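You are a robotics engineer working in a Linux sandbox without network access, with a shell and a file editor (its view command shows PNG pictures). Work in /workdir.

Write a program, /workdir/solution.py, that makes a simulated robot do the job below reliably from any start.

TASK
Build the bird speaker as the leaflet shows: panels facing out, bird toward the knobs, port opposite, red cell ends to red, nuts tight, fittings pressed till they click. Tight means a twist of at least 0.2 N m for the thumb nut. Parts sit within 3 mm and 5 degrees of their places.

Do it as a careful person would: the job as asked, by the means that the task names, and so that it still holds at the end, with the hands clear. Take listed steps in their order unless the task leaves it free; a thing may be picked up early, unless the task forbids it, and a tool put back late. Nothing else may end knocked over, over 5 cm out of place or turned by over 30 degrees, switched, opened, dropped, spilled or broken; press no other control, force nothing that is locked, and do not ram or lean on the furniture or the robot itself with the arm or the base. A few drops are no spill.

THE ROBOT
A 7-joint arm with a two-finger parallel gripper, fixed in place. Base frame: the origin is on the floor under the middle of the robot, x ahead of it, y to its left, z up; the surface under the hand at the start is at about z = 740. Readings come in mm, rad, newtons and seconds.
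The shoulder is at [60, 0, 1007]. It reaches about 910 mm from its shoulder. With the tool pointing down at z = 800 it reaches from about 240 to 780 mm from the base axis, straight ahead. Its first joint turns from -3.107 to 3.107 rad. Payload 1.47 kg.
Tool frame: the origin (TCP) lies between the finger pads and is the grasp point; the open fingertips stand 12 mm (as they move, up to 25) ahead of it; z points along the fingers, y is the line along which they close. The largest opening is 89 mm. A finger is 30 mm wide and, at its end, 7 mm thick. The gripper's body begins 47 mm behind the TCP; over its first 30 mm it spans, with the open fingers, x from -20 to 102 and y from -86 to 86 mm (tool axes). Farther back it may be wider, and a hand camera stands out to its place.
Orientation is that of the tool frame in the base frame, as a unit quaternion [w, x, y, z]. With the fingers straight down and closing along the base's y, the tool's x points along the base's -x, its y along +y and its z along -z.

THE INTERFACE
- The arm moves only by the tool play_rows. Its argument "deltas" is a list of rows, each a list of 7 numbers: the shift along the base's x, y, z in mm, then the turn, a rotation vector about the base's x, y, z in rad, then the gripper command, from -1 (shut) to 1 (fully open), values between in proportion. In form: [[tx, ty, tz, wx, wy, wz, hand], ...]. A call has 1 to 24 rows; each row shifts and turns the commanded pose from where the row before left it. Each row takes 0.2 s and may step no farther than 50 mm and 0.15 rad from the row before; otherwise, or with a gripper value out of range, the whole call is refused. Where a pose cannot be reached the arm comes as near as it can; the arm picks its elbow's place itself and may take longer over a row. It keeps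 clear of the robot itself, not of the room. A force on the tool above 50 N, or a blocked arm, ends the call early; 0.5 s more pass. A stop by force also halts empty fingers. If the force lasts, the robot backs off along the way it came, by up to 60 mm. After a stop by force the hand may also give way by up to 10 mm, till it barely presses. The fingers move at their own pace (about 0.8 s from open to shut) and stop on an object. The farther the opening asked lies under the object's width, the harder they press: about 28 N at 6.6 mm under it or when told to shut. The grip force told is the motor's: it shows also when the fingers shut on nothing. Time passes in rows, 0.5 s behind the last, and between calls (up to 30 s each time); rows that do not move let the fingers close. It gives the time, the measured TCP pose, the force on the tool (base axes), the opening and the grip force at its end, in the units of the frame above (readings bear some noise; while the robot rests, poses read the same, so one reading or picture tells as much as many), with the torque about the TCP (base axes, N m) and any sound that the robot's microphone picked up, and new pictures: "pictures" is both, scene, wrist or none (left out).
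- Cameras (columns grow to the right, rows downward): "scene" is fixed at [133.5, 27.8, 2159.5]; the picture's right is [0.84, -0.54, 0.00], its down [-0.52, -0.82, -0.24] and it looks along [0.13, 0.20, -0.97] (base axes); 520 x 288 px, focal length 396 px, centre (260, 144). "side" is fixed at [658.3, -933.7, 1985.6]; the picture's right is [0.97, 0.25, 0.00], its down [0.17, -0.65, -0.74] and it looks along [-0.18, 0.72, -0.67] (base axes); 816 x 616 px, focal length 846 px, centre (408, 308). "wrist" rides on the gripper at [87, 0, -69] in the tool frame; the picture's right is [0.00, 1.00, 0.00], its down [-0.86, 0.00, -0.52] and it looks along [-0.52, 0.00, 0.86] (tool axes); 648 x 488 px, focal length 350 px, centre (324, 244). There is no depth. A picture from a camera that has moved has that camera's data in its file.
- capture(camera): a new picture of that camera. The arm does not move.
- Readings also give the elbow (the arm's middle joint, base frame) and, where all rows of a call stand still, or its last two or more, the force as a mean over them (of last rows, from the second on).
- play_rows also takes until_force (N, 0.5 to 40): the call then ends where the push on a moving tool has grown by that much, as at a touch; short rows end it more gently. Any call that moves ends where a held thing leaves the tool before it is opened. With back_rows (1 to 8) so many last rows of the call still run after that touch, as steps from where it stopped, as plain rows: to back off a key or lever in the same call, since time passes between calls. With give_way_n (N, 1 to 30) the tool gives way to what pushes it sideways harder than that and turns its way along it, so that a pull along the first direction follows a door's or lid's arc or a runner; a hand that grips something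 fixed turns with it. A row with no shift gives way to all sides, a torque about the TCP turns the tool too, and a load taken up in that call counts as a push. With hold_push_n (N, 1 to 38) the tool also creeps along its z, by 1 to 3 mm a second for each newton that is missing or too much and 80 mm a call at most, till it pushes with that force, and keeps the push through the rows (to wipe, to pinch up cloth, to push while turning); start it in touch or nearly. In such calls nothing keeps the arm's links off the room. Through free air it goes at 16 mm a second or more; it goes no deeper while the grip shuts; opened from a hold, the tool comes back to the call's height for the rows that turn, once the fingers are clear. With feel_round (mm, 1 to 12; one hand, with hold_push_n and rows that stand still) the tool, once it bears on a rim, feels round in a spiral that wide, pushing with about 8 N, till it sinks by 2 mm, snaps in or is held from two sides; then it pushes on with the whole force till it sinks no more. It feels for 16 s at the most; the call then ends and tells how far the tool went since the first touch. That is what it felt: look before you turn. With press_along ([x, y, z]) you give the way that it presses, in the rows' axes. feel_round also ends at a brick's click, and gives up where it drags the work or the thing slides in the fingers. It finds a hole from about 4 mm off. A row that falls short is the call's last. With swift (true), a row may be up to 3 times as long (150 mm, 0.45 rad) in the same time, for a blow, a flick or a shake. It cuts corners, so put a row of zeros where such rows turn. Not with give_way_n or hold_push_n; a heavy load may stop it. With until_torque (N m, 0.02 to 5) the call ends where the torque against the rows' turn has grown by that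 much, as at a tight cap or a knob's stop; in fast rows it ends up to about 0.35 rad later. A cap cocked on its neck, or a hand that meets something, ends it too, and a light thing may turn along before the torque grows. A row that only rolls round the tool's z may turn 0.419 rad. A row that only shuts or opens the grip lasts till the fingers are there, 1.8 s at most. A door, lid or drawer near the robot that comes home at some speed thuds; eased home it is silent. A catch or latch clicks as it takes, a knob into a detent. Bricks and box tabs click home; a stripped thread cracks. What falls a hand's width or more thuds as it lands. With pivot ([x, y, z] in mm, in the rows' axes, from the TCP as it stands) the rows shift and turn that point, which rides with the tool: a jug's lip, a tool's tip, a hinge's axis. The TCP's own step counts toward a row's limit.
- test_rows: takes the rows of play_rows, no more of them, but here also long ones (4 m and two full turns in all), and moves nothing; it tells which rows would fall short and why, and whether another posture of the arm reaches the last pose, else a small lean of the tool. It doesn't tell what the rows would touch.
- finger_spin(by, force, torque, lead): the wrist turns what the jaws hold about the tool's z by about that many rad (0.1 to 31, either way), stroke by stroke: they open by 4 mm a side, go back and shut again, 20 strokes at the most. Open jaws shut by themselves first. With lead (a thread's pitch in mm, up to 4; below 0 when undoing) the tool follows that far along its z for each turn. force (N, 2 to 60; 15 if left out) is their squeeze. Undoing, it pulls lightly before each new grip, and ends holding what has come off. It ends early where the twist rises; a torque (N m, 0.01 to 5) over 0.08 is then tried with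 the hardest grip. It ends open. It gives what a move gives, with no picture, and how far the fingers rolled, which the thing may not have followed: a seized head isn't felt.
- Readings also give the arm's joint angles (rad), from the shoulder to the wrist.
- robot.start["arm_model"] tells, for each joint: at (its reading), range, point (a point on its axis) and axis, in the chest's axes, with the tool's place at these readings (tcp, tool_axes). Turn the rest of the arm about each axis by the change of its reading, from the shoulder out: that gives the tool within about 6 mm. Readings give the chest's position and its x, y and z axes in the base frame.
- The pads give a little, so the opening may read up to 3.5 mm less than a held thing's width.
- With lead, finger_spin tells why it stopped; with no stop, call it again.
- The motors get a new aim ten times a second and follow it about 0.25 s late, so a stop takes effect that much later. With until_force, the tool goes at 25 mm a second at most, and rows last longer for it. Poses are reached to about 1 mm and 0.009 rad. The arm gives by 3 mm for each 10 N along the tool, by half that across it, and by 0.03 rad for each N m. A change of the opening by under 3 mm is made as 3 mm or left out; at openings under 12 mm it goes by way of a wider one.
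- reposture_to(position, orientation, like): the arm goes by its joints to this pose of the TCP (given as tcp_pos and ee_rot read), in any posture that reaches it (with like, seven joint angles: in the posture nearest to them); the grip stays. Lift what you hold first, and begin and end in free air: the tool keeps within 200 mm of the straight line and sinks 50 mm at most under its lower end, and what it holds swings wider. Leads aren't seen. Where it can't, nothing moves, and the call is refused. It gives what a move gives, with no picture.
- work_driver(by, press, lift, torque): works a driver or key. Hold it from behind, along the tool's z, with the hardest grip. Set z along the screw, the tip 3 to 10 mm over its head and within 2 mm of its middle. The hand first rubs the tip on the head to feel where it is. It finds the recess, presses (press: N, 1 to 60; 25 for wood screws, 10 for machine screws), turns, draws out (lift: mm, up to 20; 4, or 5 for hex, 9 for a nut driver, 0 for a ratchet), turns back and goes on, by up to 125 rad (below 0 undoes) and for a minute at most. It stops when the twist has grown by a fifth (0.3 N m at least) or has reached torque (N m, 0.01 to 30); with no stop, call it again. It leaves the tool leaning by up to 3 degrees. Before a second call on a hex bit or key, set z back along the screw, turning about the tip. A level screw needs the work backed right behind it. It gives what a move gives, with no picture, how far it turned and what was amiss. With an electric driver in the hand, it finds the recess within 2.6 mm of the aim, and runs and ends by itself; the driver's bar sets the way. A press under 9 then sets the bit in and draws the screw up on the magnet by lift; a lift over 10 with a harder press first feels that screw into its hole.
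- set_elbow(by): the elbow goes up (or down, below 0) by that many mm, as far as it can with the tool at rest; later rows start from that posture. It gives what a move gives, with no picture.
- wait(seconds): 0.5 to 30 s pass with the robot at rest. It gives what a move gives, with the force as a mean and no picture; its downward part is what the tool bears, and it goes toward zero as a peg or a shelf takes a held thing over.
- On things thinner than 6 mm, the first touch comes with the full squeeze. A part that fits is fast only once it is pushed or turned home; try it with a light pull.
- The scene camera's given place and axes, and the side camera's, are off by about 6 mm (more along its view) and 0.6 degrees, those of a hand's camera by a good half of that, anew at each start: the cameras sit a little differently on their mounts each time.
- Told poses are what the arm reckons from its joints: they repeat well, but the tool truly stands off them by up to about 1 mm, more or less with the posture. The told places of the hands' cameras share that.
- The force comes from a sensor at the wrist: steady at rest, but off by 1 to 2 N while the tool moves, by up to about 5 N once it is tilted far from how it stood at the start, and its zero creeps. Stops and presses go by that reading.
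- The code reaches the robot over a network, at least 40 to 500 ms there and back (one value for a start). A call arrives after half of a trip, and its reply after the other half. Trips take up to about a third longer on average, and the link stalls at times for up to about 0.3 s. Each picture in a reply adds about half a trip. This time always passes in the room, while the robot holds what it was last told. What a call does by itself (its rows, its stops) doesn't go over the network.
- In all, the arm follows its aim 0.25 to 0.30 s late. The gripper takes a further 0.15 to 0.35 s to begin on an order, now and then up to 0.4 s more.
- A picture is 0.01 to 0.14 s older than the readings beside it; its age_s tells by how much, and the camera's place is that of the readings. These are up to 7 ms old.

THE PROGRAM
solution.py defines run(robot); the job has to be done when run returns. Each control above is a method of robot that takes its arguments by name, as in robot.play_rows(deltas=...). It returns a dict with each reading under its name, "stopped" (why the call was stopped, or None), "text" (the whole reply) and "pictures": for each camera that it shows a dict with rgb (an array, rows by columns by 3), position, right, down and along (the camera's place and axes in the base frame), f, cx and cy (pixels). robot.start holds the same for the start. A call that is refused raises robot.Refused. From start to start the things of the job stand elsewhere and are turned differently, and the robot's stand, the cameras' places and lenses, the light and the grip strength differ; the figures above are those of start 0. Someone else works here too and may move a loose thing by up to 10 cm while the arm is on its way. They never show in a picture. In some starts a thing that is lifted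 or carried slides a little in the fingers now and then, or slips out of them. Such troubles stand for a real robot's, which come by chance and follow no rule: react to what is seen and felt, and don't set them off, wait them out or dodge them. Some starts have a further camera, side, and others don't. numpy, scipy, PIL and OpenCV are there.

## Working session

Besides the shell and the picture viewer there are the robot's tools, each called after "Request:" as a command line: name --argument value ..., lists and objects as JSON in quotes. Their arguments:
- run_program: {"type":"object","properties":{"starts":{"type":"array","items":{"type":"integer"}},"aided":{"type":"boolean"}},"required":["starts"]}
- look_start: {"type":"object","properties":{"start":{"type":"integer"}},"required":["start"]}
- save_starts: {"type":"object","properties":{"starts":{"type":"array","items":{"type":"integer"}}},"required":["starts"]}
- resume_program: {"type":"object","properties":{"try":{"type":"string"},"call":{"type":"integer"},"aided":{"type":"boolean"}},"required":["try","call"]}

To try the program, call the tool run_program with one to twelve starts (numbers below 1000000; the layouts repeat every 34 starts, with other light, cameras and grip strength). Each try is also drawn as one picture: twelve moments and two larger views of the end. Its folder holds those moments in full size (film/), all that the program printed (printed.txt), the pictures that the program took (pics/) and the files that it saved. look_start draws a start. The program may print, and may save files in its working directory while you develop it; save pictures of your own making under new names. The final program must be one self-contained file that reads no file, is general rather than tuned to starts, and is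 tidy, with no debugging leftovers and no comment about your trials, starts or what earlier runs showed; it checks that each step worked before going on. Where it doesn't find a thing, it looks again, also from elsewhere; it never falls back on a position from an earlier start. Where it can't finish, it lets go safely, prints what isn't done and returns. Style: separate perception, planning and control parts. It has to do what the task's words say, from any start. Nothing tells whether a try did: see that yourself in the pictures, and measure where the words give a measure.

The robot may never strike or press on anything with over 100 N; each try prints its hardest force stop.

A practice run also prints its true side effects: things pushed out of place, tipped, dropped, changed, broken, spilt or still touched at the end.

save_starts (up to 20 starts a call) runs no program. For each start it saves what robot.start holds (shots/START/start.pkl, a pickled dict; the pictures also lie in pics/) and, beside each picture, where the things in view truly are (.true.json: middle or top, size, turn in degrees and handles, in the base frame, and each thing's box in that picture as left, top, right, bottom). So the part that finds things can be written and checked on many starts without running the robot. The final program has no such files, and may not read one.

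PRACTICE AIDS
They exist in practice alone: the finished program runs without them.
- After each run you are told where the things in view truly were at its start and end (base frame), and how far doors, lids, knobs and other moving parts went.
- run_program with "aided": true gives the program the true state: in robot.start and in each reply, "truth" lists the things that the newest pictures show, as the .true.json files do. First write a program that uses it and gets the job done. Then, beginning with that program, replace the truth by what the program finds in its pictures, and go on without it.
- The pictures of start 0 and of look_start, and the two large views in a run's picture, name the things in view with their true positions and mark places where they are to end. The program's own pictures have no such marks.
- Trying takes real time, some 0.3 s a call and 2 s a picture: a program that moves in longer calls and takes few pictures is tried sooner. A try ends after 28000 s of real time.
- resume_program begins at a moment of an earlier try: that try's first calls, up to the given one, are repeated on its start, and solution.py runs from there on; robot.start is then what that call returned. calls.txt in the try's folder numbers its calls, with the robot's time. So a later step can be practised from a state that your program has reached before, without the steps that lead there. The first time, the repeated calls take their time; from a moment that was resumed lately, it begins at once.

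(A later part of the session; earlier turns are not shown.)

View /workdir/v/m.png

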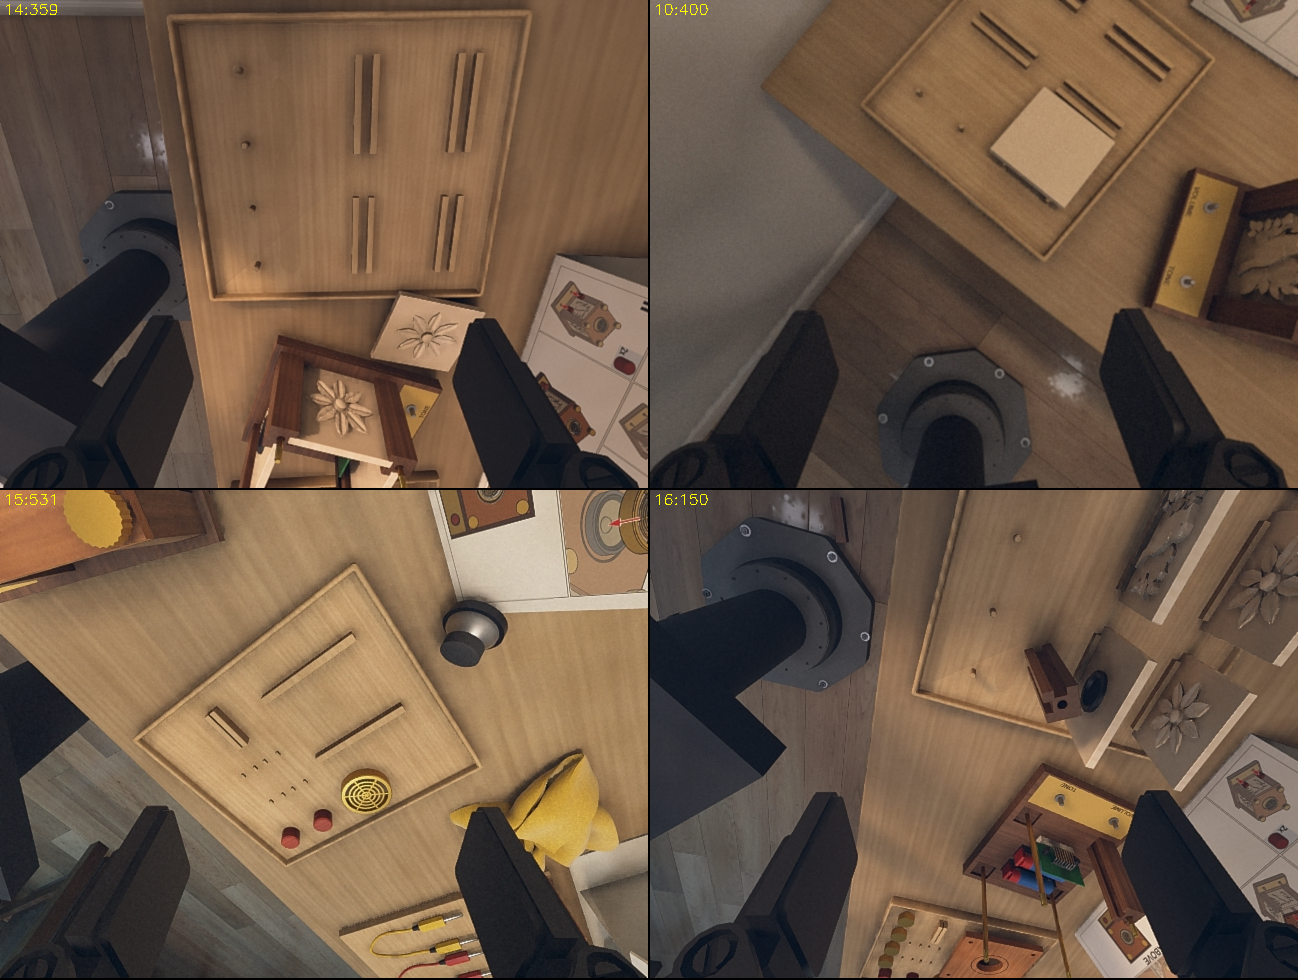

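```bash
cd /workdir && wc -l src/*.py dev/*.py dev/*.sh && cat src/a_geometry.py src/b_parts.py
```

```text
   227 src/a_geometry.py
   323 src/b_parts.py
   200 src/c_fit.py
   132 src/d_search.py
   181 src/e_scene.py
   216 src/f_plan.py
   160 src/g_arm.py
   167 src/h_look.py
   417 src/i_job.py
    10 dev/build.py
    56 dev/core.py
    31 dev/e1.py
    30 dev/e2.py
    30 dev/e3.py
    31 dev/e4.py
    17 dev/e5.py
     6 dev/ed.py
    60 dev/m_parts.py
    31 dev/m_plinth.py
    22 dev/m_plinth2.py
     7 dev/mo.py
    19 dev/mont.py
    16 dev/mv.py
    11 dev/ov.py
    32 dev/pa.py
    33 dev/plan_all.py
     8 dev/pv.py
    27 dev/rect.py
    23 dev/sl.py
     9 dev/t1.py
    28 dev/t10.py
    17 dev/t2.py
    12 dev/t3.py
     5 dev/t4.py
    20 dev/t5.py
    32 dev/t6.py
     5 dev/t7.py
    24 dev/t8.py
    21 dev/t9.py
    12 dev/tt.py
    68 dev/wrap.py
    46 dev/xlib.py
     3 dev/lg.sh
     3 dev/rp.sh
     2 dev/tr.sh
  2830 total
import functools
import itertools
import re
from dataclasses import dataclass, field, replace

import cv2
import numpy as np
from scipy.spatial import ConvexHull
from scipy.spatial.transform import Rotation

# =============================================================================
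# Geometry: poses are 4 x 4 matrices, lengths are mm and angles are rad
# =============================================================================

X, Y, Z = np.eye(3)


def pose(at=(0, 0, 0), turn=(0, 0, 0)):
    matrix = np.eye(4)
    matrix[:3, :3] = cv2.Rodrigues(np.array(turn, float))[0]
    matrix[:3, 3] = at
    return matrix


def flat(x, y, z, yaw=0.0):
    return pose((x, y, z), (0, 0, yaw))


def shifted(frame, by):
    return pose(by) @ frame


def turned(frame, yaw):
    """The frame turned about the vertical through its origin."""
    return flat(*frame[:3, 3], yaw) @ shifted(frame, -frame[:3, 3])


def turns(frame, yaws):
    return [turned(frame, yaw) for yaw in yaws]


def upright(frame):
    return flat(*frame[:3, 3], yaw_of(frame))


def inverse(frame):
    return np.linalg.inv(frame)


def carry(frame, points):
    return np.asarray(points, float) @ frame[:3, :3].T + frame[:3, 3]


def turn_of(frame):
    return Rotation.from_matrix(frame[:3, :3]).as_rotvec()


def twist_of(frame):
    return np.r_[frame[:3, 3], turn_of(frame)]


def yaw_of(frame):
    return np.arctan2(frame[1, 0], frame[0, 0])


def wrap(angle):
    return (angle + np.pi) % (2 * np.pi) - np.pi


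def norm(vectors):
    return np.linalg.norm(vectors, axis=-1)


def unit(vectors):
    return vectors / np.maximum(norm(vectors), 1e-9)[..., None]


def distance(a, b):
    return norm(a[:3, 3] - b[:3, 3])


def angle_between(a, b):
    return norm(turn_of(inverse(a) @ b))


def around(frame, things, radius):
    """Those pairs of a shape and its pose that lie within the radius of a frame."""
    return [(shape, place) for shape, place in things if distance(place, frame) < radius]


class Shape:
    """A rigid thing: the edges that show in pictures, and convex solids that hide and block."""

    def __init__(self, spacing=2.5):
        self.spacing = spacing
        self.points = np.zeros((0, 3))
        self.tangents = np.zeros((0, 3))
        self.tubes = []
        self.solids = []
        self.pieces = []

    def _along(self, a, b):
        count = max(2, round(norm(b - a) / self.spacing + 0.013))
        margin = min(0.3, 1.0 / norm(b - a))
        points = a + np.linspace(margin, 1 - margin, count)[:, None] * (b - a)
        return points, np.tile(unit(b - a), (count, 1))

    def _add_edge(self, points, tangents):
        self.points = np.vstack([self.points, points])
        self.tangents = np.vstack([self.tangents, tangents])

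    def line(self, a, b):
        self._add_edge(*self._along(np.array(a, float), np.array(b, float)))
        return self

    def outline(self, corners, z):
        for a, b in zip(corners, np.roll(corners, -1, axis=0)):
            self.line((*a, z), (*b, z))
        return self

    def rectangle(self, x, y, z):
        return self.outline([(x[0], y[0]), (x[1], y[0]), (x[1], y[1]), (x[0], y[1])], z)

    def ring(self, centre, radius, frame=np.eye(4)):
        count = max(12, round(2 * np.pi * radius / self.spacing))
        angle = np.arange(count) * 2 * np.pi / count
        spokes = np.c_[np.cos(angle), np.sin(angle), np.zeros(count)]
        self._add_edge(carry(frame, centre + radius * spokes), np.cross(Z, spokes) @ frame[:3, :3].T)
        return self

    def _add_solid(self, normals, offsets, skin, frame):
        normals = normals @ frame[:3, :3].T
        self.solids.append(np.c_[normals, offsets + normals @ frame[:3, 3]])
        self.pieces.append(carry(frame, skin))

    def block(self, x, y, z, frame=np.eye(4)):
        """A box that hides and blocks, but adds no edges."""
        ticks = [np.linspace(*span, 2 + int((span[1] - span[0]) / 9)) for span in (x, y, z)]
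        grid = np.stack(np.meshgrid(*ticks), -1).reshape(-1, 3)
        low, high = np.array([x, y, z], float).T
        skin = grid[((grid == low) | (grid == high)).any(axis=1)]
        self._add_solid(np.vstack([np.eye(3), -np.eye(3)]), np.r_[high, -low], skin, frame)
        return self

    def hull(self, skin):
        """The convex solid round some points; it adds no edges."""
        planes = np.unique(ConvexHull(skin).equations.round(6), axis=0)
        self._add_solid(planes[:, :3], -planes[:, 3], np.array(skin), np.eye(4))
        return self

    def box(self, x, y, z, foot=False):
        self.block(x, y, z).rectangle(x, y, z[1])
        if foot:
            self.rectangle(x, y, z[0])
        for corner in itertools.product(x, y):
            self.line((*corner, z[0]), (*corner, z[1]))
        return self

    def cylinder(self, centre, radius, z, frame=np.eye(4), rims=(1,), sides=True):
        """A cylinder along the frame's z; rims names the ends whose edges show."""
        angle = np.arange(16) * np.pi / 8
        spokes = np.c_[np.cos(angle), np.sin(angle), np.zeros(16)]
        middle = np.r_[centre, 0.0]
        levels = np.linspace(*z, 2 + int((z[1] - z[0]) / 6))
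        skin = np.vstack([middle + radius * spokes[::1 if radius > 8 else 4] + h * Z for h in levels])
        offsets = np.r_[spokes @ middle + 0.98 * radius, z[1], -z[0]]
        self._add_solid(np.vstack([spokes, Z, -Z]), offsets, skin, frame)
        for end in rims:
            self.ring(middle + z[end] * Z, radius, frame)
        if sides:
            self.tubes.append((*carry(frame, [middle + z[0] * Z, middle + z[1] * Z]), radius))
        return self

    def add(self, other, frame):
        self._add_edge(carry(frame, other.points), other.tangents @ frame[:3, :3].T)
        self.tubes += [(carry(frame, a), carry(frame, b), radius) for a, b, radius in other.tubes]
        for planes, piece in zip(other.solids, other.pieces):
            self._add_solid(planes[:, :3], planes[:, 3], piece, frame)
        return self

    def edges_from(self, eye):
        """Edge points and their directions, with the outlines of cylinders as seen from the eye."""
        points, tangents = [self.points], [self.tangents]
        for a, b, radius in self.tubes:
            axis = unit(b - a)
            toward = eye - a - axis * ((eye - a) @ axis)
            cosine = min(radius / max(norm(toward), 1e-6), 1.0)
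            for side in (-1, 1):
                spoke = cosine * unit(toward) + side * np.sqrt(1 - cosine ** 2) * np.cross(axis, unit(toward))
                on_line, along = self._along(a + radius * spoke, b + radius * spoke)
                points.append(on_line)
                tangents.append(along)
        return np.vstack(points), np.vstack(tangents)

    def skin(self):
        return np.vstack(self.pieces)

    def bounds(self):
        return self.skin.min(axis=0), self.skin.max(axis=0)

    def _planes(self):
        planes = np.vstack(self.solids)
        return planes[:, :3], planes[:, 3], np.cumsum([0] + [len(s) for s in self.solids[:-1]])

    def hides(self, eye, points, margin):
        """Which of the points lie behind the solids, grown by the margin, as seen from the eye."""
        normals, offsets, starts = self._planes
        room = offsets + margin - normals @ eye
        rate = (points - eye) @ normals.T
        crossing = room / np.where(np.abs(rate) < 1e-9, 1e-9, rate)
        enters = np.maximum.reduceat(np.where(rate < -1e-9, crossing, 0.0), starts, axis=1)
        leaves = np.minimum.reduceat(np.where(rate < -1e-9, 1.0, crossing), starts, axis=1)
        return (enters < np.minimum(leaves, 1.0)).any(axis=1)

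    def gap_to(self, points):
        """A lower bound of each point's distance from the solids; below 0 inside."""
        normals, offsets, starts = self._planes
        return np.maximum.reduceat(points @ normals.T - offsets, starts, axis=1).min(axis=1)

    def least_gap(self, points, limit):
        """The smallest of these distances, if it lies under the limit."""
        low, high = self.bounds
        close = points[((points > low - limit) & (points < high + limit)).all(axis=1)]
        return min(self.gap_to(close).min(), limit) if len(close) else limit

# =============================================================================
# The kit and the hand: shapes, colours, grips and places
# =============================================================================

SIGNS = ((-1, -1), (1, -1), (1, 1), (-1, 1))
ROD, ROD_TOP = 56.0, 139.0
DECK, POCKET, BOX_TOP = 24.0, 19.0, 129.0   # heights above the bench
TRAY_FLOOR, SLOT_DEPTH, TRAY_PEGS = 6.0, 8.0, 20.0
SLOT_LEAN = 0.14                            # so far a panel can lean in its slot
THREAD, THREAD_PITCH = 5.5, 1.0             # a nut takes hold so far above its seat
ALONG_X = pose(turn=(0, np.pi / 2, 0))      # lays a cylinder's axis along x
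DOWNWARD = pose(turn=(np.pi, 0, 0))
CAMERA = pose((86.8, 0, -69.8), (0, -0.5437, 0)) @ flat(0, 0, 0, np.pi / 2)
FULL_OPENING = 88.8

# Colours against the bench's wood, as spans of log red, log red/green and log green/blue.
COLOURS = {
    "wood": [((-0.3, 0.15), (-0.04, 0.04), (-0.06, 0.08))],
    "walnut": [((-0.75, -0.05), (0.05, 0.22), (-0.22, -0.02))],
    "dark": [((-1.6, -0.35), (-0.01, 0.18), (-0.34, -0.1))],
    "yellow": [((-0.35, 0.45), (-0.08, 0.06), (0.17, 0.6))],
    "brass": [((-0.6, 0.45), (-0.14, 0.12), (0.22, 0.8)), ((0.3, 0.8), (-0.28, -0.16), (-0.35, 0.5))],
    "orange": [((-0.35, 0.35), (0.13, 0.28), (-0.04, 0.22))],
    "red": [((-0.8, 0.4), (0.32, 1.2), (-0.45, 0.0))],
    "blue": [((-1.6, -0.1), (-1.0, -0.38), (-0.95, -0.5))],
    "green": [((-1.8, -0.2), (-0.8, -0.24), (-0.22, 0.2))],
    "black": [((-2.5, -0.5), (-0.3, -0.08), (-0.5, -0.2))],
    "pale": [((0.12, 0.6), (-0.17, -0.06), (-0.22, -0.07))],
    "white": [((-0.1, 0.7), (-0.32, -0.14), (-0.4, -0.18))],
}


def finger_length(opening):
    """How far the fingertips stand ahead of the TCP."""
    return np.sqrt(55.0 ** 2 - (opening / 2 - 9) ** 2) - 30


def add_fingers(shape, opening):
    tip = finger_length(opening)
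    for side in (-1, 1):
        shape.hull([(x, side * (opening / 2 + share * (7.5 + 0.45 * back)), tip - back) for x in np.linspace(-15.5, 15.5, 5)
                    for share in (0, 1) for back in (0, 3, 6, 10, 15, 22, 30, 40, 52)])
        shape.block((-15.5, 15.5), sorted((side * opening / 2, side * (opening / 2 + 42))), (tip - 85, tip - 52))
    return shape


@functools.cache
def finger_shape(opening):
    return add_fingers(Shape(), opening)


def fingertip_edges(opening):
    """The outlines that the fingertips show to the hand's camera."""
    shape, tip = Shape(1.5), finger_length(opening)
    for side in (-1, 1):
        pad, back = side * (opening / 2 + 0.2), side * (opening / 2 + 7.45)
        shape.line((-10, pad, tip - 1.2), (10, pad, tip - 1.2)).line((-14.6, pad, tip - 24), (-14.6, pad, tip - 5))
        shape.line((15.45, back, tip - 13), (15.45, back, tip - 3))
    return shape.points, shape.tangents


@functools.cache
def hand_shape(opening):
    return (add_fingers(Shape(), opening).block((-22, 22), (-52, 52), (-77, -47))
            .block((-29, 29), (-52, 52), (-105, -77)).block((-52, -25), (-18, 18), (-130, -85))
            .block((68, 106), (-16, 16), (-100, -47)).block((29, 95), (-16, 16), (-170, -100))
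            .cylinder((0, 0), 39, (-150, -105), rims=(), sides=False)
            .cylinder((0, 0), 48, (-290, -150), rims=(), sides=False))


@dataclass(eq=False)
class Grip:
    tool: np.ndarray    # the tool's pose in the part's frame
    width: float
    room: float         # how much wider the fingers come
    cost: float
    tip: float = 0.0    # as they shut, the fingers tip the part by so much about its foot

    @property
    def coming(self):
        return self.width + self.room + 170 * abs(self.tip)

    @property
    def going(self):
        return self.width + 0.65 * self.room

    def tipped(self, frame):
        return frame @ pose(turn=self.tip * np.cross(self.tool[:3, 1], Z))

    def taking(self, frame):
        """The tool's pose as it takes a part that stands at this pose."""
        return self.tipped(frame) @ self.tool


def pinch(point, bite, width, room, yaws, tilts=(0.0,), floor=-np.inf, aside=0.0, cost=0.0):
    """Grips from above about a point that lies bite behind the fingertips, which stay over the floor.

    They tilt about the line along which the fingers close. With aside the point
    lies that far from the pads' middle, toward their lower corner."""
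    grips = []
    for yaw, tilt in itertools.product(yaws, tilts):
        height = max(point[2], floor + bite * np.cos(tilt) + (15.5 - aside) * abs(np.sin(tilt)))
        back = pose((aside * np.sign(tilt), 0, bite - finger_length(width)))
        tool = flat(*point[:2], height, yaw) @ DOWNWARD @ pose(turn=tilt * Y) @ back
        grips.append(Grip(tool, width, room, cost + 3 * abs(tilt)))
    return grips


def tipping(grips, *angles):
    return [replace(grip, tip=tip, cost=grip.cost + 12 * abs(tip)) for grip in grips for tip in both_ways(*angles)]


def thumb(top, yaws, tilts=(0.0,), shifts=(0.0,)):
    """Ways to press on a part's top with the shut fingers, shifted along their edge."""
    return [Grip(grip.tool @ pose(shift * X), 0.0, 0.0, 4 * grip.cost + 0.03 * abs(shift))
            for grip in pinch((0, 0, top), 0, 0, 0, yaws, tilts) for shift in shifts]


def spaced(count):
    return np.arange(count) * 2 * np.pi / count


def both_ways(*sizes):
    return (0.0, *sizes, *np.negative(sizes))


def patch(x, y, z, count=24):
    """Points strewn evenly through a box."""
    share = np.outer(np.arange(count) + 0.5, (0.8192, 0.6710, 0.5497)) % 1
    low, high = np.array([x, y, z], float).T
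    return low + share * (high - low)


def band(inner, outer, z, count=24):
    """Points strewn evenly over a flat ring."""
    angle, radius = np.arange(count) * 2.4, np.sqrt(np.linspace(inner ** 2, outer ** 2, count))
    return np.c_[radius * np.cos(angle), radius * np.sin(angle), np.full(count, z)]


@dataclass(eq=False)
class Kind:
    name: str
    shape: Shape
    paint: list                     # pairs of a colour and points that show it
    symmetry: int                   # it looks the same this often in a turn about its z; 0 if round
    grips: list = field(default_factory=list)
    presses: list = field(default_factory=list)
    stands: float = TRAY_FLOOR      # its height above the bench in the tray
    leans: tuple = (0.0, 0.0)       # how far it may lean there, about its x and y
    guises: int = 1                 # so many turns about its z are told apart by edges, not by colour
    telltale: Shape = None          # the edges that tell them apart
    snug: float = 0.0               # the push that it takes to enter its seat

    @property
    def radius(self):
        return norm(self.shape.skin[:, :2]).max()


def plinth_kind():
    shape = Shape(3).block((-77, 77), (-123, 77), (6, POCKET))
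    shape.rectangle((-77, 77), (-124, 77), DECK).rectangle((-70.3, 70.3), (-122.4, -78), DECK + 0.35)
    near, far = ROD - 13.55, ROD + 13.55
    for x, y in (((-77, 77), (-124, -far)), ((-77, 77), (far, 77)), ((-77, 77), (-near, near)),
                 ((-near, near), (-far, far)), ((-77, -far), (-far, far)), ((far, 77), (-far, far))):
        shape.block(x, y, (6, DECK))
    for a, b in SIGNS:
        rod = (a * ROD, b * ROD)
        shape.cylinder(rod, 2.7, (POCKET, 127.6), rims=(0,)).cylinder(rod, 3.0, (127.6, ROD_TOP - 1), rims=(0,))
        shape.ring((*rod, ROD_TOP), 2.2)
        shape.rectangle((a * near, a * far), (b * near, b * far), DECK)
    shape.box((-25.2, 25.2), (-37.2, -26.8), (DECK, 32)).rectangle((-20.4, 20.4), (-33.05, -30.95), 32)
    for y in (-1, 30):
        bed = ((-37.4, 37.4), (y - 13, y + 13))
        shape.block(*bed, (DECK, 25.6)).rectangle(*bed, 25.6)
        for a in (-1, 1):
            shape.box(sorted((a * 33.3, a * 37)), (y - 8.8, y + 8.8), (25.6, 41.8))
        for a, b in SIGNS:
            shape.box(sorted((a * 22.2, a * 27.9)), sorted((y + b * 9.7, y + b * 12.4)), (25.6, 35.8))
    for x in (-40, 40):
        shape.cylinder((x, -100), 6, (DECK, 25.8), sides=False).cylinder((x, -100), 2.7, (25.8, 37.6))
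    deck = np.vstack([patch((-72, 72), (48, 74), (DECK, DECK)), patch((-72, 72), (-74, -42), (DECK, DECK))])
    paint = [("yellow", patch((-67, 67), (-119, -81), (DECK, DECK), 60)), ("walnut", deck)]
    return Kind("plinth", shape, paint, 1, pinch((0, -32, 30), 3.5, 10.4, 8, spaced(2), both_ways(0.2), floor=26), stands=0.0)


def leaflet_kind():
    lean = pose(turn=(-0.51, 0, 0))
    shape = Shape(8).block((-210, 210), (0, 4), (0, 297), lean)
    corners = carry(lean, [(-210, 0, 297), (-210, 0, 0), (210, 0, 0), (210, 0, 297)])
    for a, b in zip(corners, np.roll(corners, -1, axis=0)):
        shape.line(a, b)
    margin = np.vstack([patch((-205, 205), (0, 0), (6, 16), 40), *(patch((a * 195, a * 203), (0, 0), (6, 150)) for a in (-1, 1))])
    wood = np.vstack([patch((-205, 205), (-20, -8), (0, 0), 40), *(patch((a * 222, a * 235), (0, 15), (0, 0), 10) for a in (-1, 1))])
    return Kind("leaflet", shape, [("white", carry(lean, margin)), ("wood", wood)], symmetry=1, stands=0.0, leans=(0.05, 0.0))


def tray_kind():
    shape = Shape(6).rectangle((-130, 130), (-145, 145), 13).rectangle((-125, 125), (-140, 140), 13)
    for a in (-1, 1):
        shape.block(sorted((a * 125, a * 130)), (-145, 145), (0, 13)).block((-130, 130), sorted((a * 140, a * 145)), (0, 13))
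    return Kind("tray", shape, [], symmetry=2, stands=0.0)


def slot_kind():
    shape = Shape(2)
    for a in (-1, 1):
        shape.box((-40, 40), sorted((a * 4.3, a * 10.3)), (0, SLOT_DEPTH), foot=True)
    return Kind("slot", shape, [], symmetry=2)


def cell_kind():
    shape = Shape(2).cylinder((0, 0), 9, (-32.5, 31), ALONG_X, rims=(0, 1)).ring((0, 0, 19.2), 9.02, ALONG_X)
    paint = [("blue", patch((-29, 16), (-5, 5), (6, 7.5))), ("red", patch((22, 29), (-5, 5), (6, 7.5), 10))]
    grips = [grip for x in both_ways(3) for bite in (6, 3.5)
             for grip in pinch((x, 0, 0), bite, 18, 5, spaced(2), cost=0.5 * (6 - bite))]
    return Kind("cell", shape, paint, 1, grips, thumb(9, spaced(4), shifts=both_ways(6)), stands=15.0, leans=(0.0, 0.04))


def card_kind():
    shape = Shape(2).box((-30, 30), (-0.78, 0.78), (7.7, 51), foot=True).box((-14.3, 14.3), (-10.8, -0.78), (14.7, 35))
    shape.block((-20, 20), (-0.78, 0.78), (0, 7.7))
    for x in (-22, 22):
        shape.cylinder((x, 24.3), 4, (0.78, 10), pose(turn=(np.pi / 2, 0, 0)))
    green = np.vstack([patch((-28, 28), (0, 0), (40, 49)), patch((-28, 28), (0, 0), (12, 49))])
    return Kind("amplifier card", shape, [("green", green)], 1, pinch((0, 0, 46), 8, 1.6, 20, spaced(2)),
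                thumb(51, np.pi / 4 + spaced(4)), leans=(0.05, 0.02), guises=2, telltale=shape, snug=12.0)


def post_kind():
    side, groove, depth = 13.0, 4.5, 6.8
    corners = [(-side, -side), (side, -side), (side, -groove), (depth, -groove), (depth, groove), (side, groove),
               (side, side), (groove, side), (groove, depth), (-groove, depth), (-groove, side), (-side, side)]
    shape = Shape(2.5).outline(corners, 100).ring((0, 0, 100), 3.45).outline(corners, 0)
    for corner in corners:
        shape.line((*corner, 0), (*corner, 100))
    for x, y in (((-side, depth), (-side, depth)), ((depth, side), (-side, -groove)),
                 ((-side, -groove), (depth, side)), ((groove, side), (groove, side))):
        shape.block(x, y, (0, 100))
    grips = tipping(pinch((0, 0, 86), 9, 26, 12, spaced(4), both_ways(0.25, 0.5, 0.75, 1.0)), 0.06, 0.12)
    paint = np.vstack([patch((-11, 11), (-11, 11), (100, 100)), patch((-11, 11), (-11, 11), (5, 95))])
    top = Shape(1.0).outline(corners, 100).block((-side, depth), (-side, depth), (0, 100))
    return Kind("post", shape, [("dark", paint)], 1, grips, leans=(0.01, 0.01), guises=4, telltale=top)


def panel_kind():
    shape, ends = Shape(4).box((-48.25, 48.25), (-4, 4), (0, 94.2), foot=True), Shape(0.7)
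    for x, z in itertools.product((-48.25, 48.25), (0, 94.2)):
        ends.line((x, -4, z), (x, 4, z))
    shape.add(ends, np.eye(4)).block((-36, 36), (-9, -4), (12, 82))
    grips = pinch((0, 0, 89), 5, 8, 14, spaced(2))
    for x, yaw in itertools.product((-1, 1), spaced(2)):
        outward = -x * np.cos(yaw)
        grips += pinch((0, 0, 92), 3, 8, 14, [yaw], [outward * 0.45])
        for reach, tilt in ((0, 0.25), (30, 0.25), (38, 0.5), (40, 0.75), (41, 1.0)):
            grips += pinch((x * reach, 0, 88), 6, 8, 14, [yaw], [outward * tilt], cost=0.02 * reach)
    return Kind("panel", shape, [("pale", patch((-46, 46), (-2.5, 2.5), (94.2, 94.2), 40))], 1,
                tipping(grips, 0.06, 0.12, 0.18, 0.24, 0.3), leans=(0.06, 0.0))


def board_kind():
    shape = Shape(3).rectangle((-69, 69), (-69, 69), 10).rectangle((-69, 69), (-69, 69), 0)
    for radius in (23.1, 31.1, 32.9):
        shape.ring((0, 0, 10), radius)
    grips = []
    for (a, b), yaw in zip(SIGNS, spaced(4)):
        shape.ring((a * ROD, b * ROD, 10), 3.5).line((a * 69, b * 69, 0), (a * 69, b * 69, 10))
        shape.block((-69, 69), (17.6, 69), (0, 10), flat(0, 0, 0, yaw))
        grips += pinch(carry(flat(0, 0, 0, yaw), (0, 43.3, 5)), 9, 51.4, 10, yaw + spaced(2))
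    paint = np.vstack([band(36, 64, 10, 40), *(patch((a * 62, a * 66), (b * 62, b * 66), (10, 10), 5) for a, b in SIGNS)])
    return Kind("top board", shape, [("orange", paint)], 4, grips, stands=16.0)


def round_kinds():
    yaws, tilts = spaced(24), both_ways(0.15, 0.3, 0.45)
    nut = Shape(2).cylinder((0, 0), 12.7, (3.5, 13.5), rims=(0, 1)).cylinder((0, 0), 7, (0, 3.5), rims=(), sides=False)
    speaker = Shape(2).cylinder((0, 0), 26.5, (28, 36), rims=(0, 1)).ring((0, 0, 36), 19.5)
    speaker.cylinder((0, 0), 16.4, (0, 12), rims=(0,)).cylinder((0, 0), 15, (12, 28), rims=(), sides=False)
    grille = Shape(2).cylinder((0, 0), 30, (0, 12.8), rims=(0, 1)).ring((0, 0, 13.3), 25.2)
    knob = Shape(2).cylinder((0, 0), 12, (0, 15.3), rims=(0, 1)).ring((0, 0, 17), 10.3)
    return (Kind("thumb nut", nut, [("brass", band(0, 10.5, 13.5))], 0, pinch((0, 0, 9.5), 7, 25.4, 8, yaws), snug=5.0),
            Kind("loudspeaker", speaker, [("black", band(21.5, 25, 36, 40))], 0,
                 pinch((0, 0, 32), 2.5, 53, 10, yaws, both_ways(0.15, 0.3, 0.45, 0.6), floor=29, aside=8)),
            Kind("grille", grille, [("brass", band(26.5, 29, 13.3, 40))], 0, pinch((0, 0, 8), 5, 60, 10, yaws, tilts, floor=2),
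                 thumb(13.3, yaws, both_ways(0.05))),
            Kind("knob", knob, [("red", band(0, 10, 16))], 0,
                 [grip for bite in (9, 5) for grip in pinch((0, 0, 14), bite, 24, 10, yaws, both_ways(0.08, 0.16, 0.3), floor=2.5, cost=0.3 * (9 - bite))],
                 thumb(17, yaws, both_ways(0.06, 0.15), both_ways(7))))


PLINTH, LEAFLET, TRAY, SLOT = plinth_kind(), leaflet_kind(), tray_kind(), slot_kind()
CELL, CARD, POST, PANEL, BOARD = cell_kind(), card_kind(), post_kind(), panel_kind(), board_kind()
NUT, SPEAKER, GRILLE, KNOB = round_kinds()
FITTINGS, CASE = (BOARD, CELL, SPEAKER, GRILLE, NUT, KNOB, CARD), (PANEL, POST)
PARTS = FITTINGS + CASE
HOLDER_END = patch((34, 36.5), (-7, 7), (5.8, 5.8))     # the wall at a seated cell's red end


@dataclass(eq=False)
class Step:
    name: str
    kind: Kind
    seat: np.ndarray    # the part's pose in the plinth's frame
    mouth: float        # how far above the seat it meets what guides it
    face: str = ""
    catch: float = 0.0  # from this height over the seat it has to be pressed or screwed home


def leaflet_steps():
    corners = [(a * ROD, b * ROD) for a, b in SIGNS]

    def panel(face, yaw):
        return Step(face + " panel", PANEL, flat(0, 0, 0, yaw) @ flat(0, -ROD, DECK), POCKET + 100 - DECK, face)

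    return [*(Step("cell", CELL, flat(0, y, 36.0), 15.0, catch=8.0) for y in (30, -1)),
            Step("amplifier card", CARD, flat(0, -32, 24.3), 7.7, catch=5.5),
            *(Step("post", POST, flat(*corner, POCKET, yaw), ROD_TOP - POCKET) for corner, yaw in zip(corners, spaced(4))),
            panel("port", np.pi), panel("bird", 0), panel("rosette", np.pi / 2), panel("rosette", -np.pi / 2),
            Step("top board", BOARD, flat(0, 0, BOX_TOP - 10), ROD_TOP - BOX_TOP + 10),
            *(Step("thumb nut", NUT, flat(*corner, BOX_TOP), ROD_TOP - BOX_TOP, catch=THREAD + 1.5) for corner in corners),
            Step("loudspeaker", SPEAKER, flat(0, 0, BOX_TOP - 28.5), 28.5),
            Step("grille", GRILLE, flat(0, 0, BOX_TOP), 8.0, catch=6.0),
            *(Step("knob", KNOB, flat(x, -100, 25.8), 11.8, catch=10.0) for x in (-40, 40))]
```

```bash
cd /workdir && cat src/c_fit.py src/d_search.py
```

```text
# =============================================================================
# Perception: fitting shapes to pictures
# =============================================================================


def camera_pose(picture):
    told = np.eye(4)
    told[:3] = np.column_stack([picture[key] for key in ("right", "down", "along", "position")])
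    return pose(told[:3, 3], turn_of(told))


class View:
    """One picture of the hand's camera. The mount is the correction to the camera's told pose."""

    def __init__(self, picture, opening, mount):
        self.smooth = cv2.GaussianBlur(picture["rgb"].astype(np.float32), (0, 0), 0.7)
        self.size = np.array(self.smooth.shape[1::-1])
        self.focal = picture["f"]
        self.centre = np.array([picture["cx"], picture["cy"]]) - 0.5
        self.told = camera_pose(picture)
        self.tool = self.told @ inverse(CAMERA)
        self.opening = opening
        self.mount = mount
        self.carried = []       # shapes that ride with the tool and hide the bench, with their poses in it
        self.likenesses = {}

    @property
    def camera(self):
        return self.told @ self.mount

    @property
    def eye(self):
        return self.camera[:3, 3]

    def project(self, points):
        local = carry(inverse(self.camera), points)
        return self.centre + self.focal * local[..., :2] / np.maximum(local[..., 2:], 1.0)

    def sample(self, image, pixels):
        pixels = pixels.astype(np.float32)
        return cv2.remap(image, pixels[..., 0], pixels[..., 1], cv2.INTER_LINEAR, borderMode=cv2.BORDER_REPLICATE)

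    def lookup(self, image, points):
        pixels = np.clip(self.project(points) + 0.5, 0, self.size - 1).astype(int)
        return image[pixels[..., 1], pixels[..., 0]]

    def covered(self, shape, frame):
        """The pixels that a thing takes up."""
        mask = np.zeros(self.size[::-1], np.uint8)
        for piece in shape.pieces:
            pixels = np.clip(self.project(carry(frame, piece)), -5000, 5000)
            cv2.fillConvexPoly(mask, cv2.convexHull(np.round(pixels).astype(np.int32)), 1)
        return cv2.dilate(mask, np.ones((3, 3), np.uint8)) > 0

    def clear(self):
        """The pixels that show neither the fingers, nor what they carry, nor the picture's border."""
        clear = np.pad(np.ones(self.size[::-1] - 10, bool), 5)
        for shape, held in [(finger_shape(round(self.opening)), np.eye(4)), *self.carried]:
            clear &= ~self.covered(shape, self.tool @ held)
        return clear

    def sees(self, points, others=()):
        """Which points lie in the picture, hidden neither by the fingers nor by the other things."""
        seen = self.lookup(self.clear, points)
        for shape, frame in others:
            back = inverse(frame)
            seen[seen] = ~shape.hides(carry(back, self.eye), carry(back, points[seen]), 0.8)
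        return seen

    def tones(self):
        """Each pixel's colour against the bench's wood, which takes out exposure and colour cast."""
        logs = np.log(self.smooth + 8)
        tones = np.dstack([logs[..., 0], logs[..., 0] - logs[..., 1], logs[..., 1] - logs[..., 2]])
        lit = tones[::4, ::4][tones[::4, ::4, 0] > 4.6]
        wood = np.array([5.2, 0.23, 0.31])
        for width in (0.1, 0.07, 0.05, 0.04):
            alike = lit[norm(lit[:, 1:] - wood[1:]) < width]
            if len(alike) > 200:
                wood = np.median(alike, axis=0)
        return tones - wood.astype(np.float32)

    def grain(self):
        """Each pixel's edge strength, 0 to 1, as a vector at twice the angle of the edge's normal."""
        scale = 8 * np.sqrt(self.smooth.mean(axis=2, keepdims=True) + 20)
        right, down = (cv2.Sobel(self.smooth, cv2.CV_32F, *order) / scale for order in ((1, 0), (0, 1)))
        doubled = np.dstack([(right ** 2 - down ** 2).sum(axis=2), (2 * right * down).sum(axis=2)])
        return cv2.GaussianBlur(doubled / (norm(doubled)[..., None] + 0.2), (0, 0), 1.0)

    def likeness(self, colour):
        """How well each pixel has the colour, 0 to 1."""
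        if colour not in self.likenesses:
            misses = [np.maximum(np.abs(self.tones - spans.mean(axis=1)) - np.ptp(spans, axis=1) / 2, 0)
                      for spans in np.float32(COLOURS[colour])]
            self.likenesses[colour] = np.max([np.exp(-np.square(miss) @ np.float32([70, 800, 500])) for miss in misses], axis=0)
        return self.likenesses[colour]


def visible_edges(view, shape, frame, others):
    """The shape's edge points and directions that the view shows, in the shape's own frame."""
    eye = carry(inverse(frame), view.eye)
    points, tangents = shape.edges_from(eye)
    rays = unit(points - eye)
    keep = ~shape.hides(eye, points, -0.15) & (norm(np.cross(rays, tangents)) > 0.25)
    keep[keep] = ~shape.hides(eye, points[keep] - 50 * rays[keep], 1.0)     # edges that merge with nearer ones
    keep[keep] = view.sees(carry(frame, points[keep]), others)
    return points[keep], tangents[keep]


def edge_normals(view, frame, points, tangents):
    pixels = view.project(carry(frame, points))
    along = unit(view.project(carry(frame, points + 0.1 * tangents)) - pixels)
    return pixels, along, along[:, ::-1] * (1, -1)


def match_edges(view, frame, points, tangents, reach):
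    """Looks across each edge for a step in colour. Gives its offset in pixels and its strength, 0 to 1."""
    pixels, along, across = edge_normals(view, frame, points, tangents)
    span = np.ceil(2.2 * reach) + 1.5
    offsets = np.arange(-span, span + 0.1, 0.5)
    lines = pixels[:, None] + offsets[None, :, None] * across[:, None]
    colour = sum(view.sample(view.smooth, lines + k * along[:, None]) for k in (-1.5, 0, 1.5)) / 3
    step = norm(colour[:, 2:] - colour[:, :-2]) / np.sqrt(colour[:, 1:-1].mean(axis=2) + 20)
    left, middle, right = step[:, :-2], step[:, 1:-1], step[:, 2:]
    strength = np.where((middle > left) & (middle >= right), middle ** 2 / (middle ** 2 + 0.6 ** 2), 0)
    offset = offsets[2:-2] + 0.25 * (right - left) / np.maximum(2 * middle - left - right, 1e-6)
    offset = np.where(strength > 0, offset, 0)
    best = np.argmax(strength * np.sqrt(middle) * np.exp(-0.5 * (offset / reach) ** 2), axis=1)
    rows = np.arange(len(points))
    return offset[rows, best], strength[rows, best], across


def edge_equations(view, frame, points, tangents, reach):
    """For each edge point: how far off it is in the picture, how surely so, and how that
    changes with a twist of the frame (six numbers) and of the camera (six more)."""
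    offsets, strengths, across = match_edges(view, frame, points, tangents, reach)
    to_camera = inverse(view.camera) @ frame
    local = carry(to_camera, points)
    slope = np.c_[across, -(across * local[:, :2]).sum(axis=1) / local[:, 2]] * (view.focal / local[:, 2:])
    in_frame = slope @ to_camera[:3, :3]
    return np.c_[offsets, strengths, in_frame, np.cross(points, in_frame), -slope, -np.cross(local, slope)]


def robust_step(equations, spread, moved, reach):
    """The twist that best meets the equations, with little regard for stray edges."""
    offsets, strengths, rows = equations[:, 0], equations[:, 1], equations[:, 2:2 + len(spread)]
    prior, change = 1 / np.square(spread), np.zeros(len(spread))
    for _ in range(3):
        weights = 0.5 * strengths / (1 + ((offsets - rows @ change) / (0.8 * reach)) ** 2) ** 2
        change = np.linalg.solve(rows.T @ (rows * weights[:, None]) + np.diag(prior),
                                 rows.T @ (weights * offsets) - prior * moved)
    return change


def narrowing(reach):
    return np.r_[np.geomspace(max(reach, 0.8), 0.8, 8), 0.8, 0.8]


@dataclass
class Fit:
    frame: np.ndarray
    support: float      # the share of the visible edges that the pictures confirm


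def fit_shape(views, shape, guess, spread, others=(), reach=3.0, pivot=np.eye(4)):
    """Moves the shape till its edges lie on those in the views.

    spread tells how far the guess may be off, as a twist about the pivot, a frame on the shape."""
    frame, back = guess @ pivot, inverse(pivot)
    for turn, scale in enumerate(narrowing(reach)):
        if turn % 4 == 0:
            edges = [(view, *visible_edges(view, shape, frame @ back, others)) for view in views]
            edges = [(view, carry(back, points), tangents @ back[:3, :3].T) for view, points, tangents in edges if len(points)]
        if not edges:
            return Fit(guess, 0.0)
        equations = np.vstack([edge_equations(view, frame, points, tangents, scale) for view, points, tangents in edges])
        change = robust_step(equations, spread, twist_of(inverse(guess @ pivot) @ frame), scale)
        frame = frame @ pose(change[:3], change[3:])
    return Fit(frame @ back, np.sum(equations[:, 1] * np.exp(-0.5 * (equations[:, 0] / 0.9) ** 2)) / (len(equations) + 5))


def fit_mount(views, shape, guess, reach):
    """Corrects the camera's mount, which the views share, by the fingertips and by a level thing in view."""
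    frame, mount = guess, views[0].mount
    for scale in narrowing(reach):
        equations = []
        for view in views:
            points, tangents = visible_edges(view, shape, frame, ())
            if len(points):
                equations.append(edge_equations(view, frame, points, tangents, scale))
            fingers = edge_equations(view, view.tool, *fingertip_edges(view.opening), 2 * scale)
            equations.append(fingers * np.r_[0.5, 8, [0] * 6, [0.5] * 6])
        change = robust_step(np.vstack(equations), np.array([8, 8, 3, 1e-4, 1e-4, 0.05, 4, 4, 4, 0.015, 0.015, 0.015]),
                             np.r_[twist_of(inverse(guess) @ frame), twist_of(mount)], scale)
        frame = frame @ pose(change[:3], change[3:6])
        mount[:] = mount @ pose(change[6:9], change[9:])
    return frame


# =============================================================================
# Perception: finding things
# =============================================================================

PLAIN_BACK = 0.022  # a panel's back shows less relief than this


def halo(points, width):
    """Points that ring the given ones round, at their top and at their foot."""
    angle = spaced(24)
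    spokes = np.c_[np.cos(angle), np.sin(angle)]
    hull = cv2.convexHull((points[:, None, :2] + width * spokes).reshape(-1, 2).astype(np.float32))[:, 0]
    hull = np.vstack([hull, hull[:1]])
    run = np.r_[0, np.cumsum(norm(np.diff(hull, axis=0)))]
    ring = np.column_stack([np.interp(angle / (2 * np.pi) * run[-1], run, line) for line in hull.T])
    return np.vstack([np.c_[ring, np.full(len(ring), z)] for z in (points[:, 2].max(), points[:, 2].min())])


def colour_share(views, maps, points):
    """How well sets of points show a colour, over all the views that see them."""
    found, seen = 0.0, 0.1 * points.shape[-2]
    for view, likeness in zip(views, maps):
        values = view.lookup(np.dstack([likeness * view.clear, view.clear]), points).sum(axis=-2)
        found, seen = found + values[..., 0], seen + values[..., 1]
    return found / seen


def colour_guesses(views, kind, rest, near, radius):
    """Poses at which the kind, resting so, has its colours and its surroundings don't; the best first."""
    step = np.clip(kind.radius / 14, 3, 10)
    paint = [([view.likeness(colour) for view in views], carry(rest, points)) for colour, points in kind.paint]
    anchor = paint[0][1][0] * (1, 1, 0)
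    ticks = np.arange(-radius, radius, step)
    grid = np.stack(np.meshgrid(ticks, ticks, [0.0]), -1).reshape(-1, 3)
    grid = grid[norm(grid) < radius] + (near[0], near[1], 0) + anchor
    grid = grid[colour_share(views, paint[0][0], (grid + paint[0][1][0] - anchor)[:, None]) > 0.3]
    upright = rest[2, 2] > 0.9 or rest[2, 2] < -0.9
    repeats = kind.symmetry * kind.guises if upright else 1
    yaws = np.arange(0, 2 * np.pi / repeats, step / kind.radius) if repeats else [0.0]
    ring = halo(carry(rest, kind.shape.skin), 1.5 * step)
    guesses = []
    for yaw in yaws:
        turn = flat(0, 0, 0, yaw)
        origins = grid - carry(turn, anchor)
        origins = origins[colour_share(views, paint[0][0], origins[:, None] + carry(turn, paint[0][1][1::5])) > 0.4]
        inside = [colour_share(views, maps, origins[:, None] + carry(turn, points)) for maps, points in paint]
        outside = colour_share(views, paint[0][0], origins[:, None] + carry(turn, ring))
        scores = np.prod(inside, axis=0) ** (1 / len(paint)) - 0.8 * outside
        guesses.append(np.c_[scores, origins[:, :2], np.full(len(scores), yaw)])
    guesses = np.vstack(guesses)
    guesses = guesses[guesses[:, 0] > 0.2]
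    while len(guesses):
        score, x, y, yaw = guesses[np.argmax(guesses[:, 0])]
        yield score, flat(x, y, 0, yaw) @ rest
        guesses = guesses[norm(guesses[:, 1:3] - (x, y)) > 0.7 * kind.radius]


def edge_share(views, shape, frame, others, shifts=np.zeros((1, 3)), expected=0):
    """How well the shape's edge points, or the expected number of them, meet edges in the views; for each of the shifts."""
    met, count = np.zeros(len(shifts)), 0
    for view in views:
        points, tangents = visible_edges(view, shape, frame, others)
        stride, count = 1 + len(points) // 150, count + len(points)
        points, tangents = points[::stride], tangents[::stride]
        right, down = edge_normals(view, frame, points, tangents)[2].T
        grain = view.lookup(view.grain, shifts[:, None] + carry(frame, points))
        met += stride * (grain[..., 0] @ (right ** 2 - down ** 2) + grain[..., 1] @ (2 * right * down))
    return met / (max(count, expected) + 5)


def edge_guesses(views, shape, frames, others, radius=12.0, step=2.0):
    """Poses near those of a series at which the shape's edges show; the best first."""
    ticks = np.arange(-radius, radius + 0.1, step)
    shifts = np.stack(np.meshgrid(ticks, ticks, [0.0]), -1).reshape(-1, 3)
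    shares = np.array([edge_share(views, shape, frame, others, shifts) for frame in frames])
    best = shares.max(axis=1)
    peaks = np.flatnonzero((best >= np.roll(best, 1)) & (best >= np.roll(best, -1)))
    return [shifted(frames[peak], shifts[np.argmax(shares[peak])]) for peak in peaks[np.argsort(-best[peaks])]]


def fit_resting(views, kind, guess, others, shift, turn):
    """Fits a thing that rests as in the guess, but may be off by so much."""
    spread = [shift, shift, 0.3, kind.leans[0] + 1e-4, kind.leans[1] + 1e-4, turn if kind.symmetry else 1e-4]
    return fit_shape(views, kind.shape, guess, spread, others, reach=max(0.7 * shift, 3))


def guise_shares(views, kind, frame, others):
    """How well each of the look-alike turns of a thing agrees with the views."""
    return np.array([edge_share(views, kind.telltale, frame @ flat(0, 0, 0, yaw), others)[0] for yaw in spaced(kind.guises)])


def overlaps(shape, frame, others):
    return any(np.mean(other.gap_to(carry(inverse(place) @ frame, shape.skin)) < 0.5) > 0.15
               for other, place in around(frame, others, 300))


def find(views, kind, rest, near, radius, count=1, others=()):
    """Up to so many things of a kind within the radius, each with its certainty; the most certain first."""
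    found = []
    for score, guess in itertools.islice(colour_guesses(views, kind, rest, near, radius), count + 3):
        if overlaps(kind.shape, guess, others):
            continue
        close = around(guess, others, 250)
        starts = edge_guesses(views, kind.shape, turns(guess, spaced(48)), close)[:2] if kind.guises > 1 else [guess]
        fit = max((fit_resting(views, kind, start, close, 5 + kind.radius / 20, 0.1) for start in starts),
                  key=lambda fit: fit.support)
        if kind.guises > 1:
            yaw = spaced(kind.guises)[np.argmax(guise_shares(views, kind, fit.frame, close))]
            fit = fit_resting(views, kind, fit.frame @ flat(0, 0, 0, yaw), close, 1.0, 0.03)
        found.append((score * fit.support, fit.frame))
    chosen = []
    for certainty, frame in sorted(found, key=lambda entry: -entry[0]):
        if not overlaps(kind.shape, frame, [(kind.shape, place) for _, place in chosen]):
            chosen.append((certainty, frame))
    return chosen[:count]


def read_panel(view, frame):
    """How much relief the near side of a panel shows, and which one it is."""
    radius, angle = np.meshgrid(np.arange(4.0, 35, 2), spaced(96))
    disc = np.dstack([radius * np.cos(angle), np.full(radius.shape, -5.5), 47 + radius * np.sin(angle)])
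    readings = []
    for x, z in itertools.product(range(-4, 5), range(-8, 9)):
        light = np.log(view.sample(view.smooth, view.project(carry(frame, disc + (x, 0, z)))).mean(axis=2) + 8)
        waves = np.square(np.abs(np.fft.rfft(light[:, 4:], axis=0)) / len(light)).mean(axis=1)
        readings.append((np.sqrt(waves[3:].sum()), np.median(light[:, 11:]) - np.median(light[:, :7]),
                         (waves[8] + waves[16]) / waves[3:].sum()))
    relief, dark_middle, eightfold = np.transpose(readings)
    note("panel", relief.min(), dark_middle.max(), eightfold.max())
    return relief.min(), "port" if dark_middle.max() > 0.5 else "rosette" if eightfold.max() > 0.27 else "bird"
```

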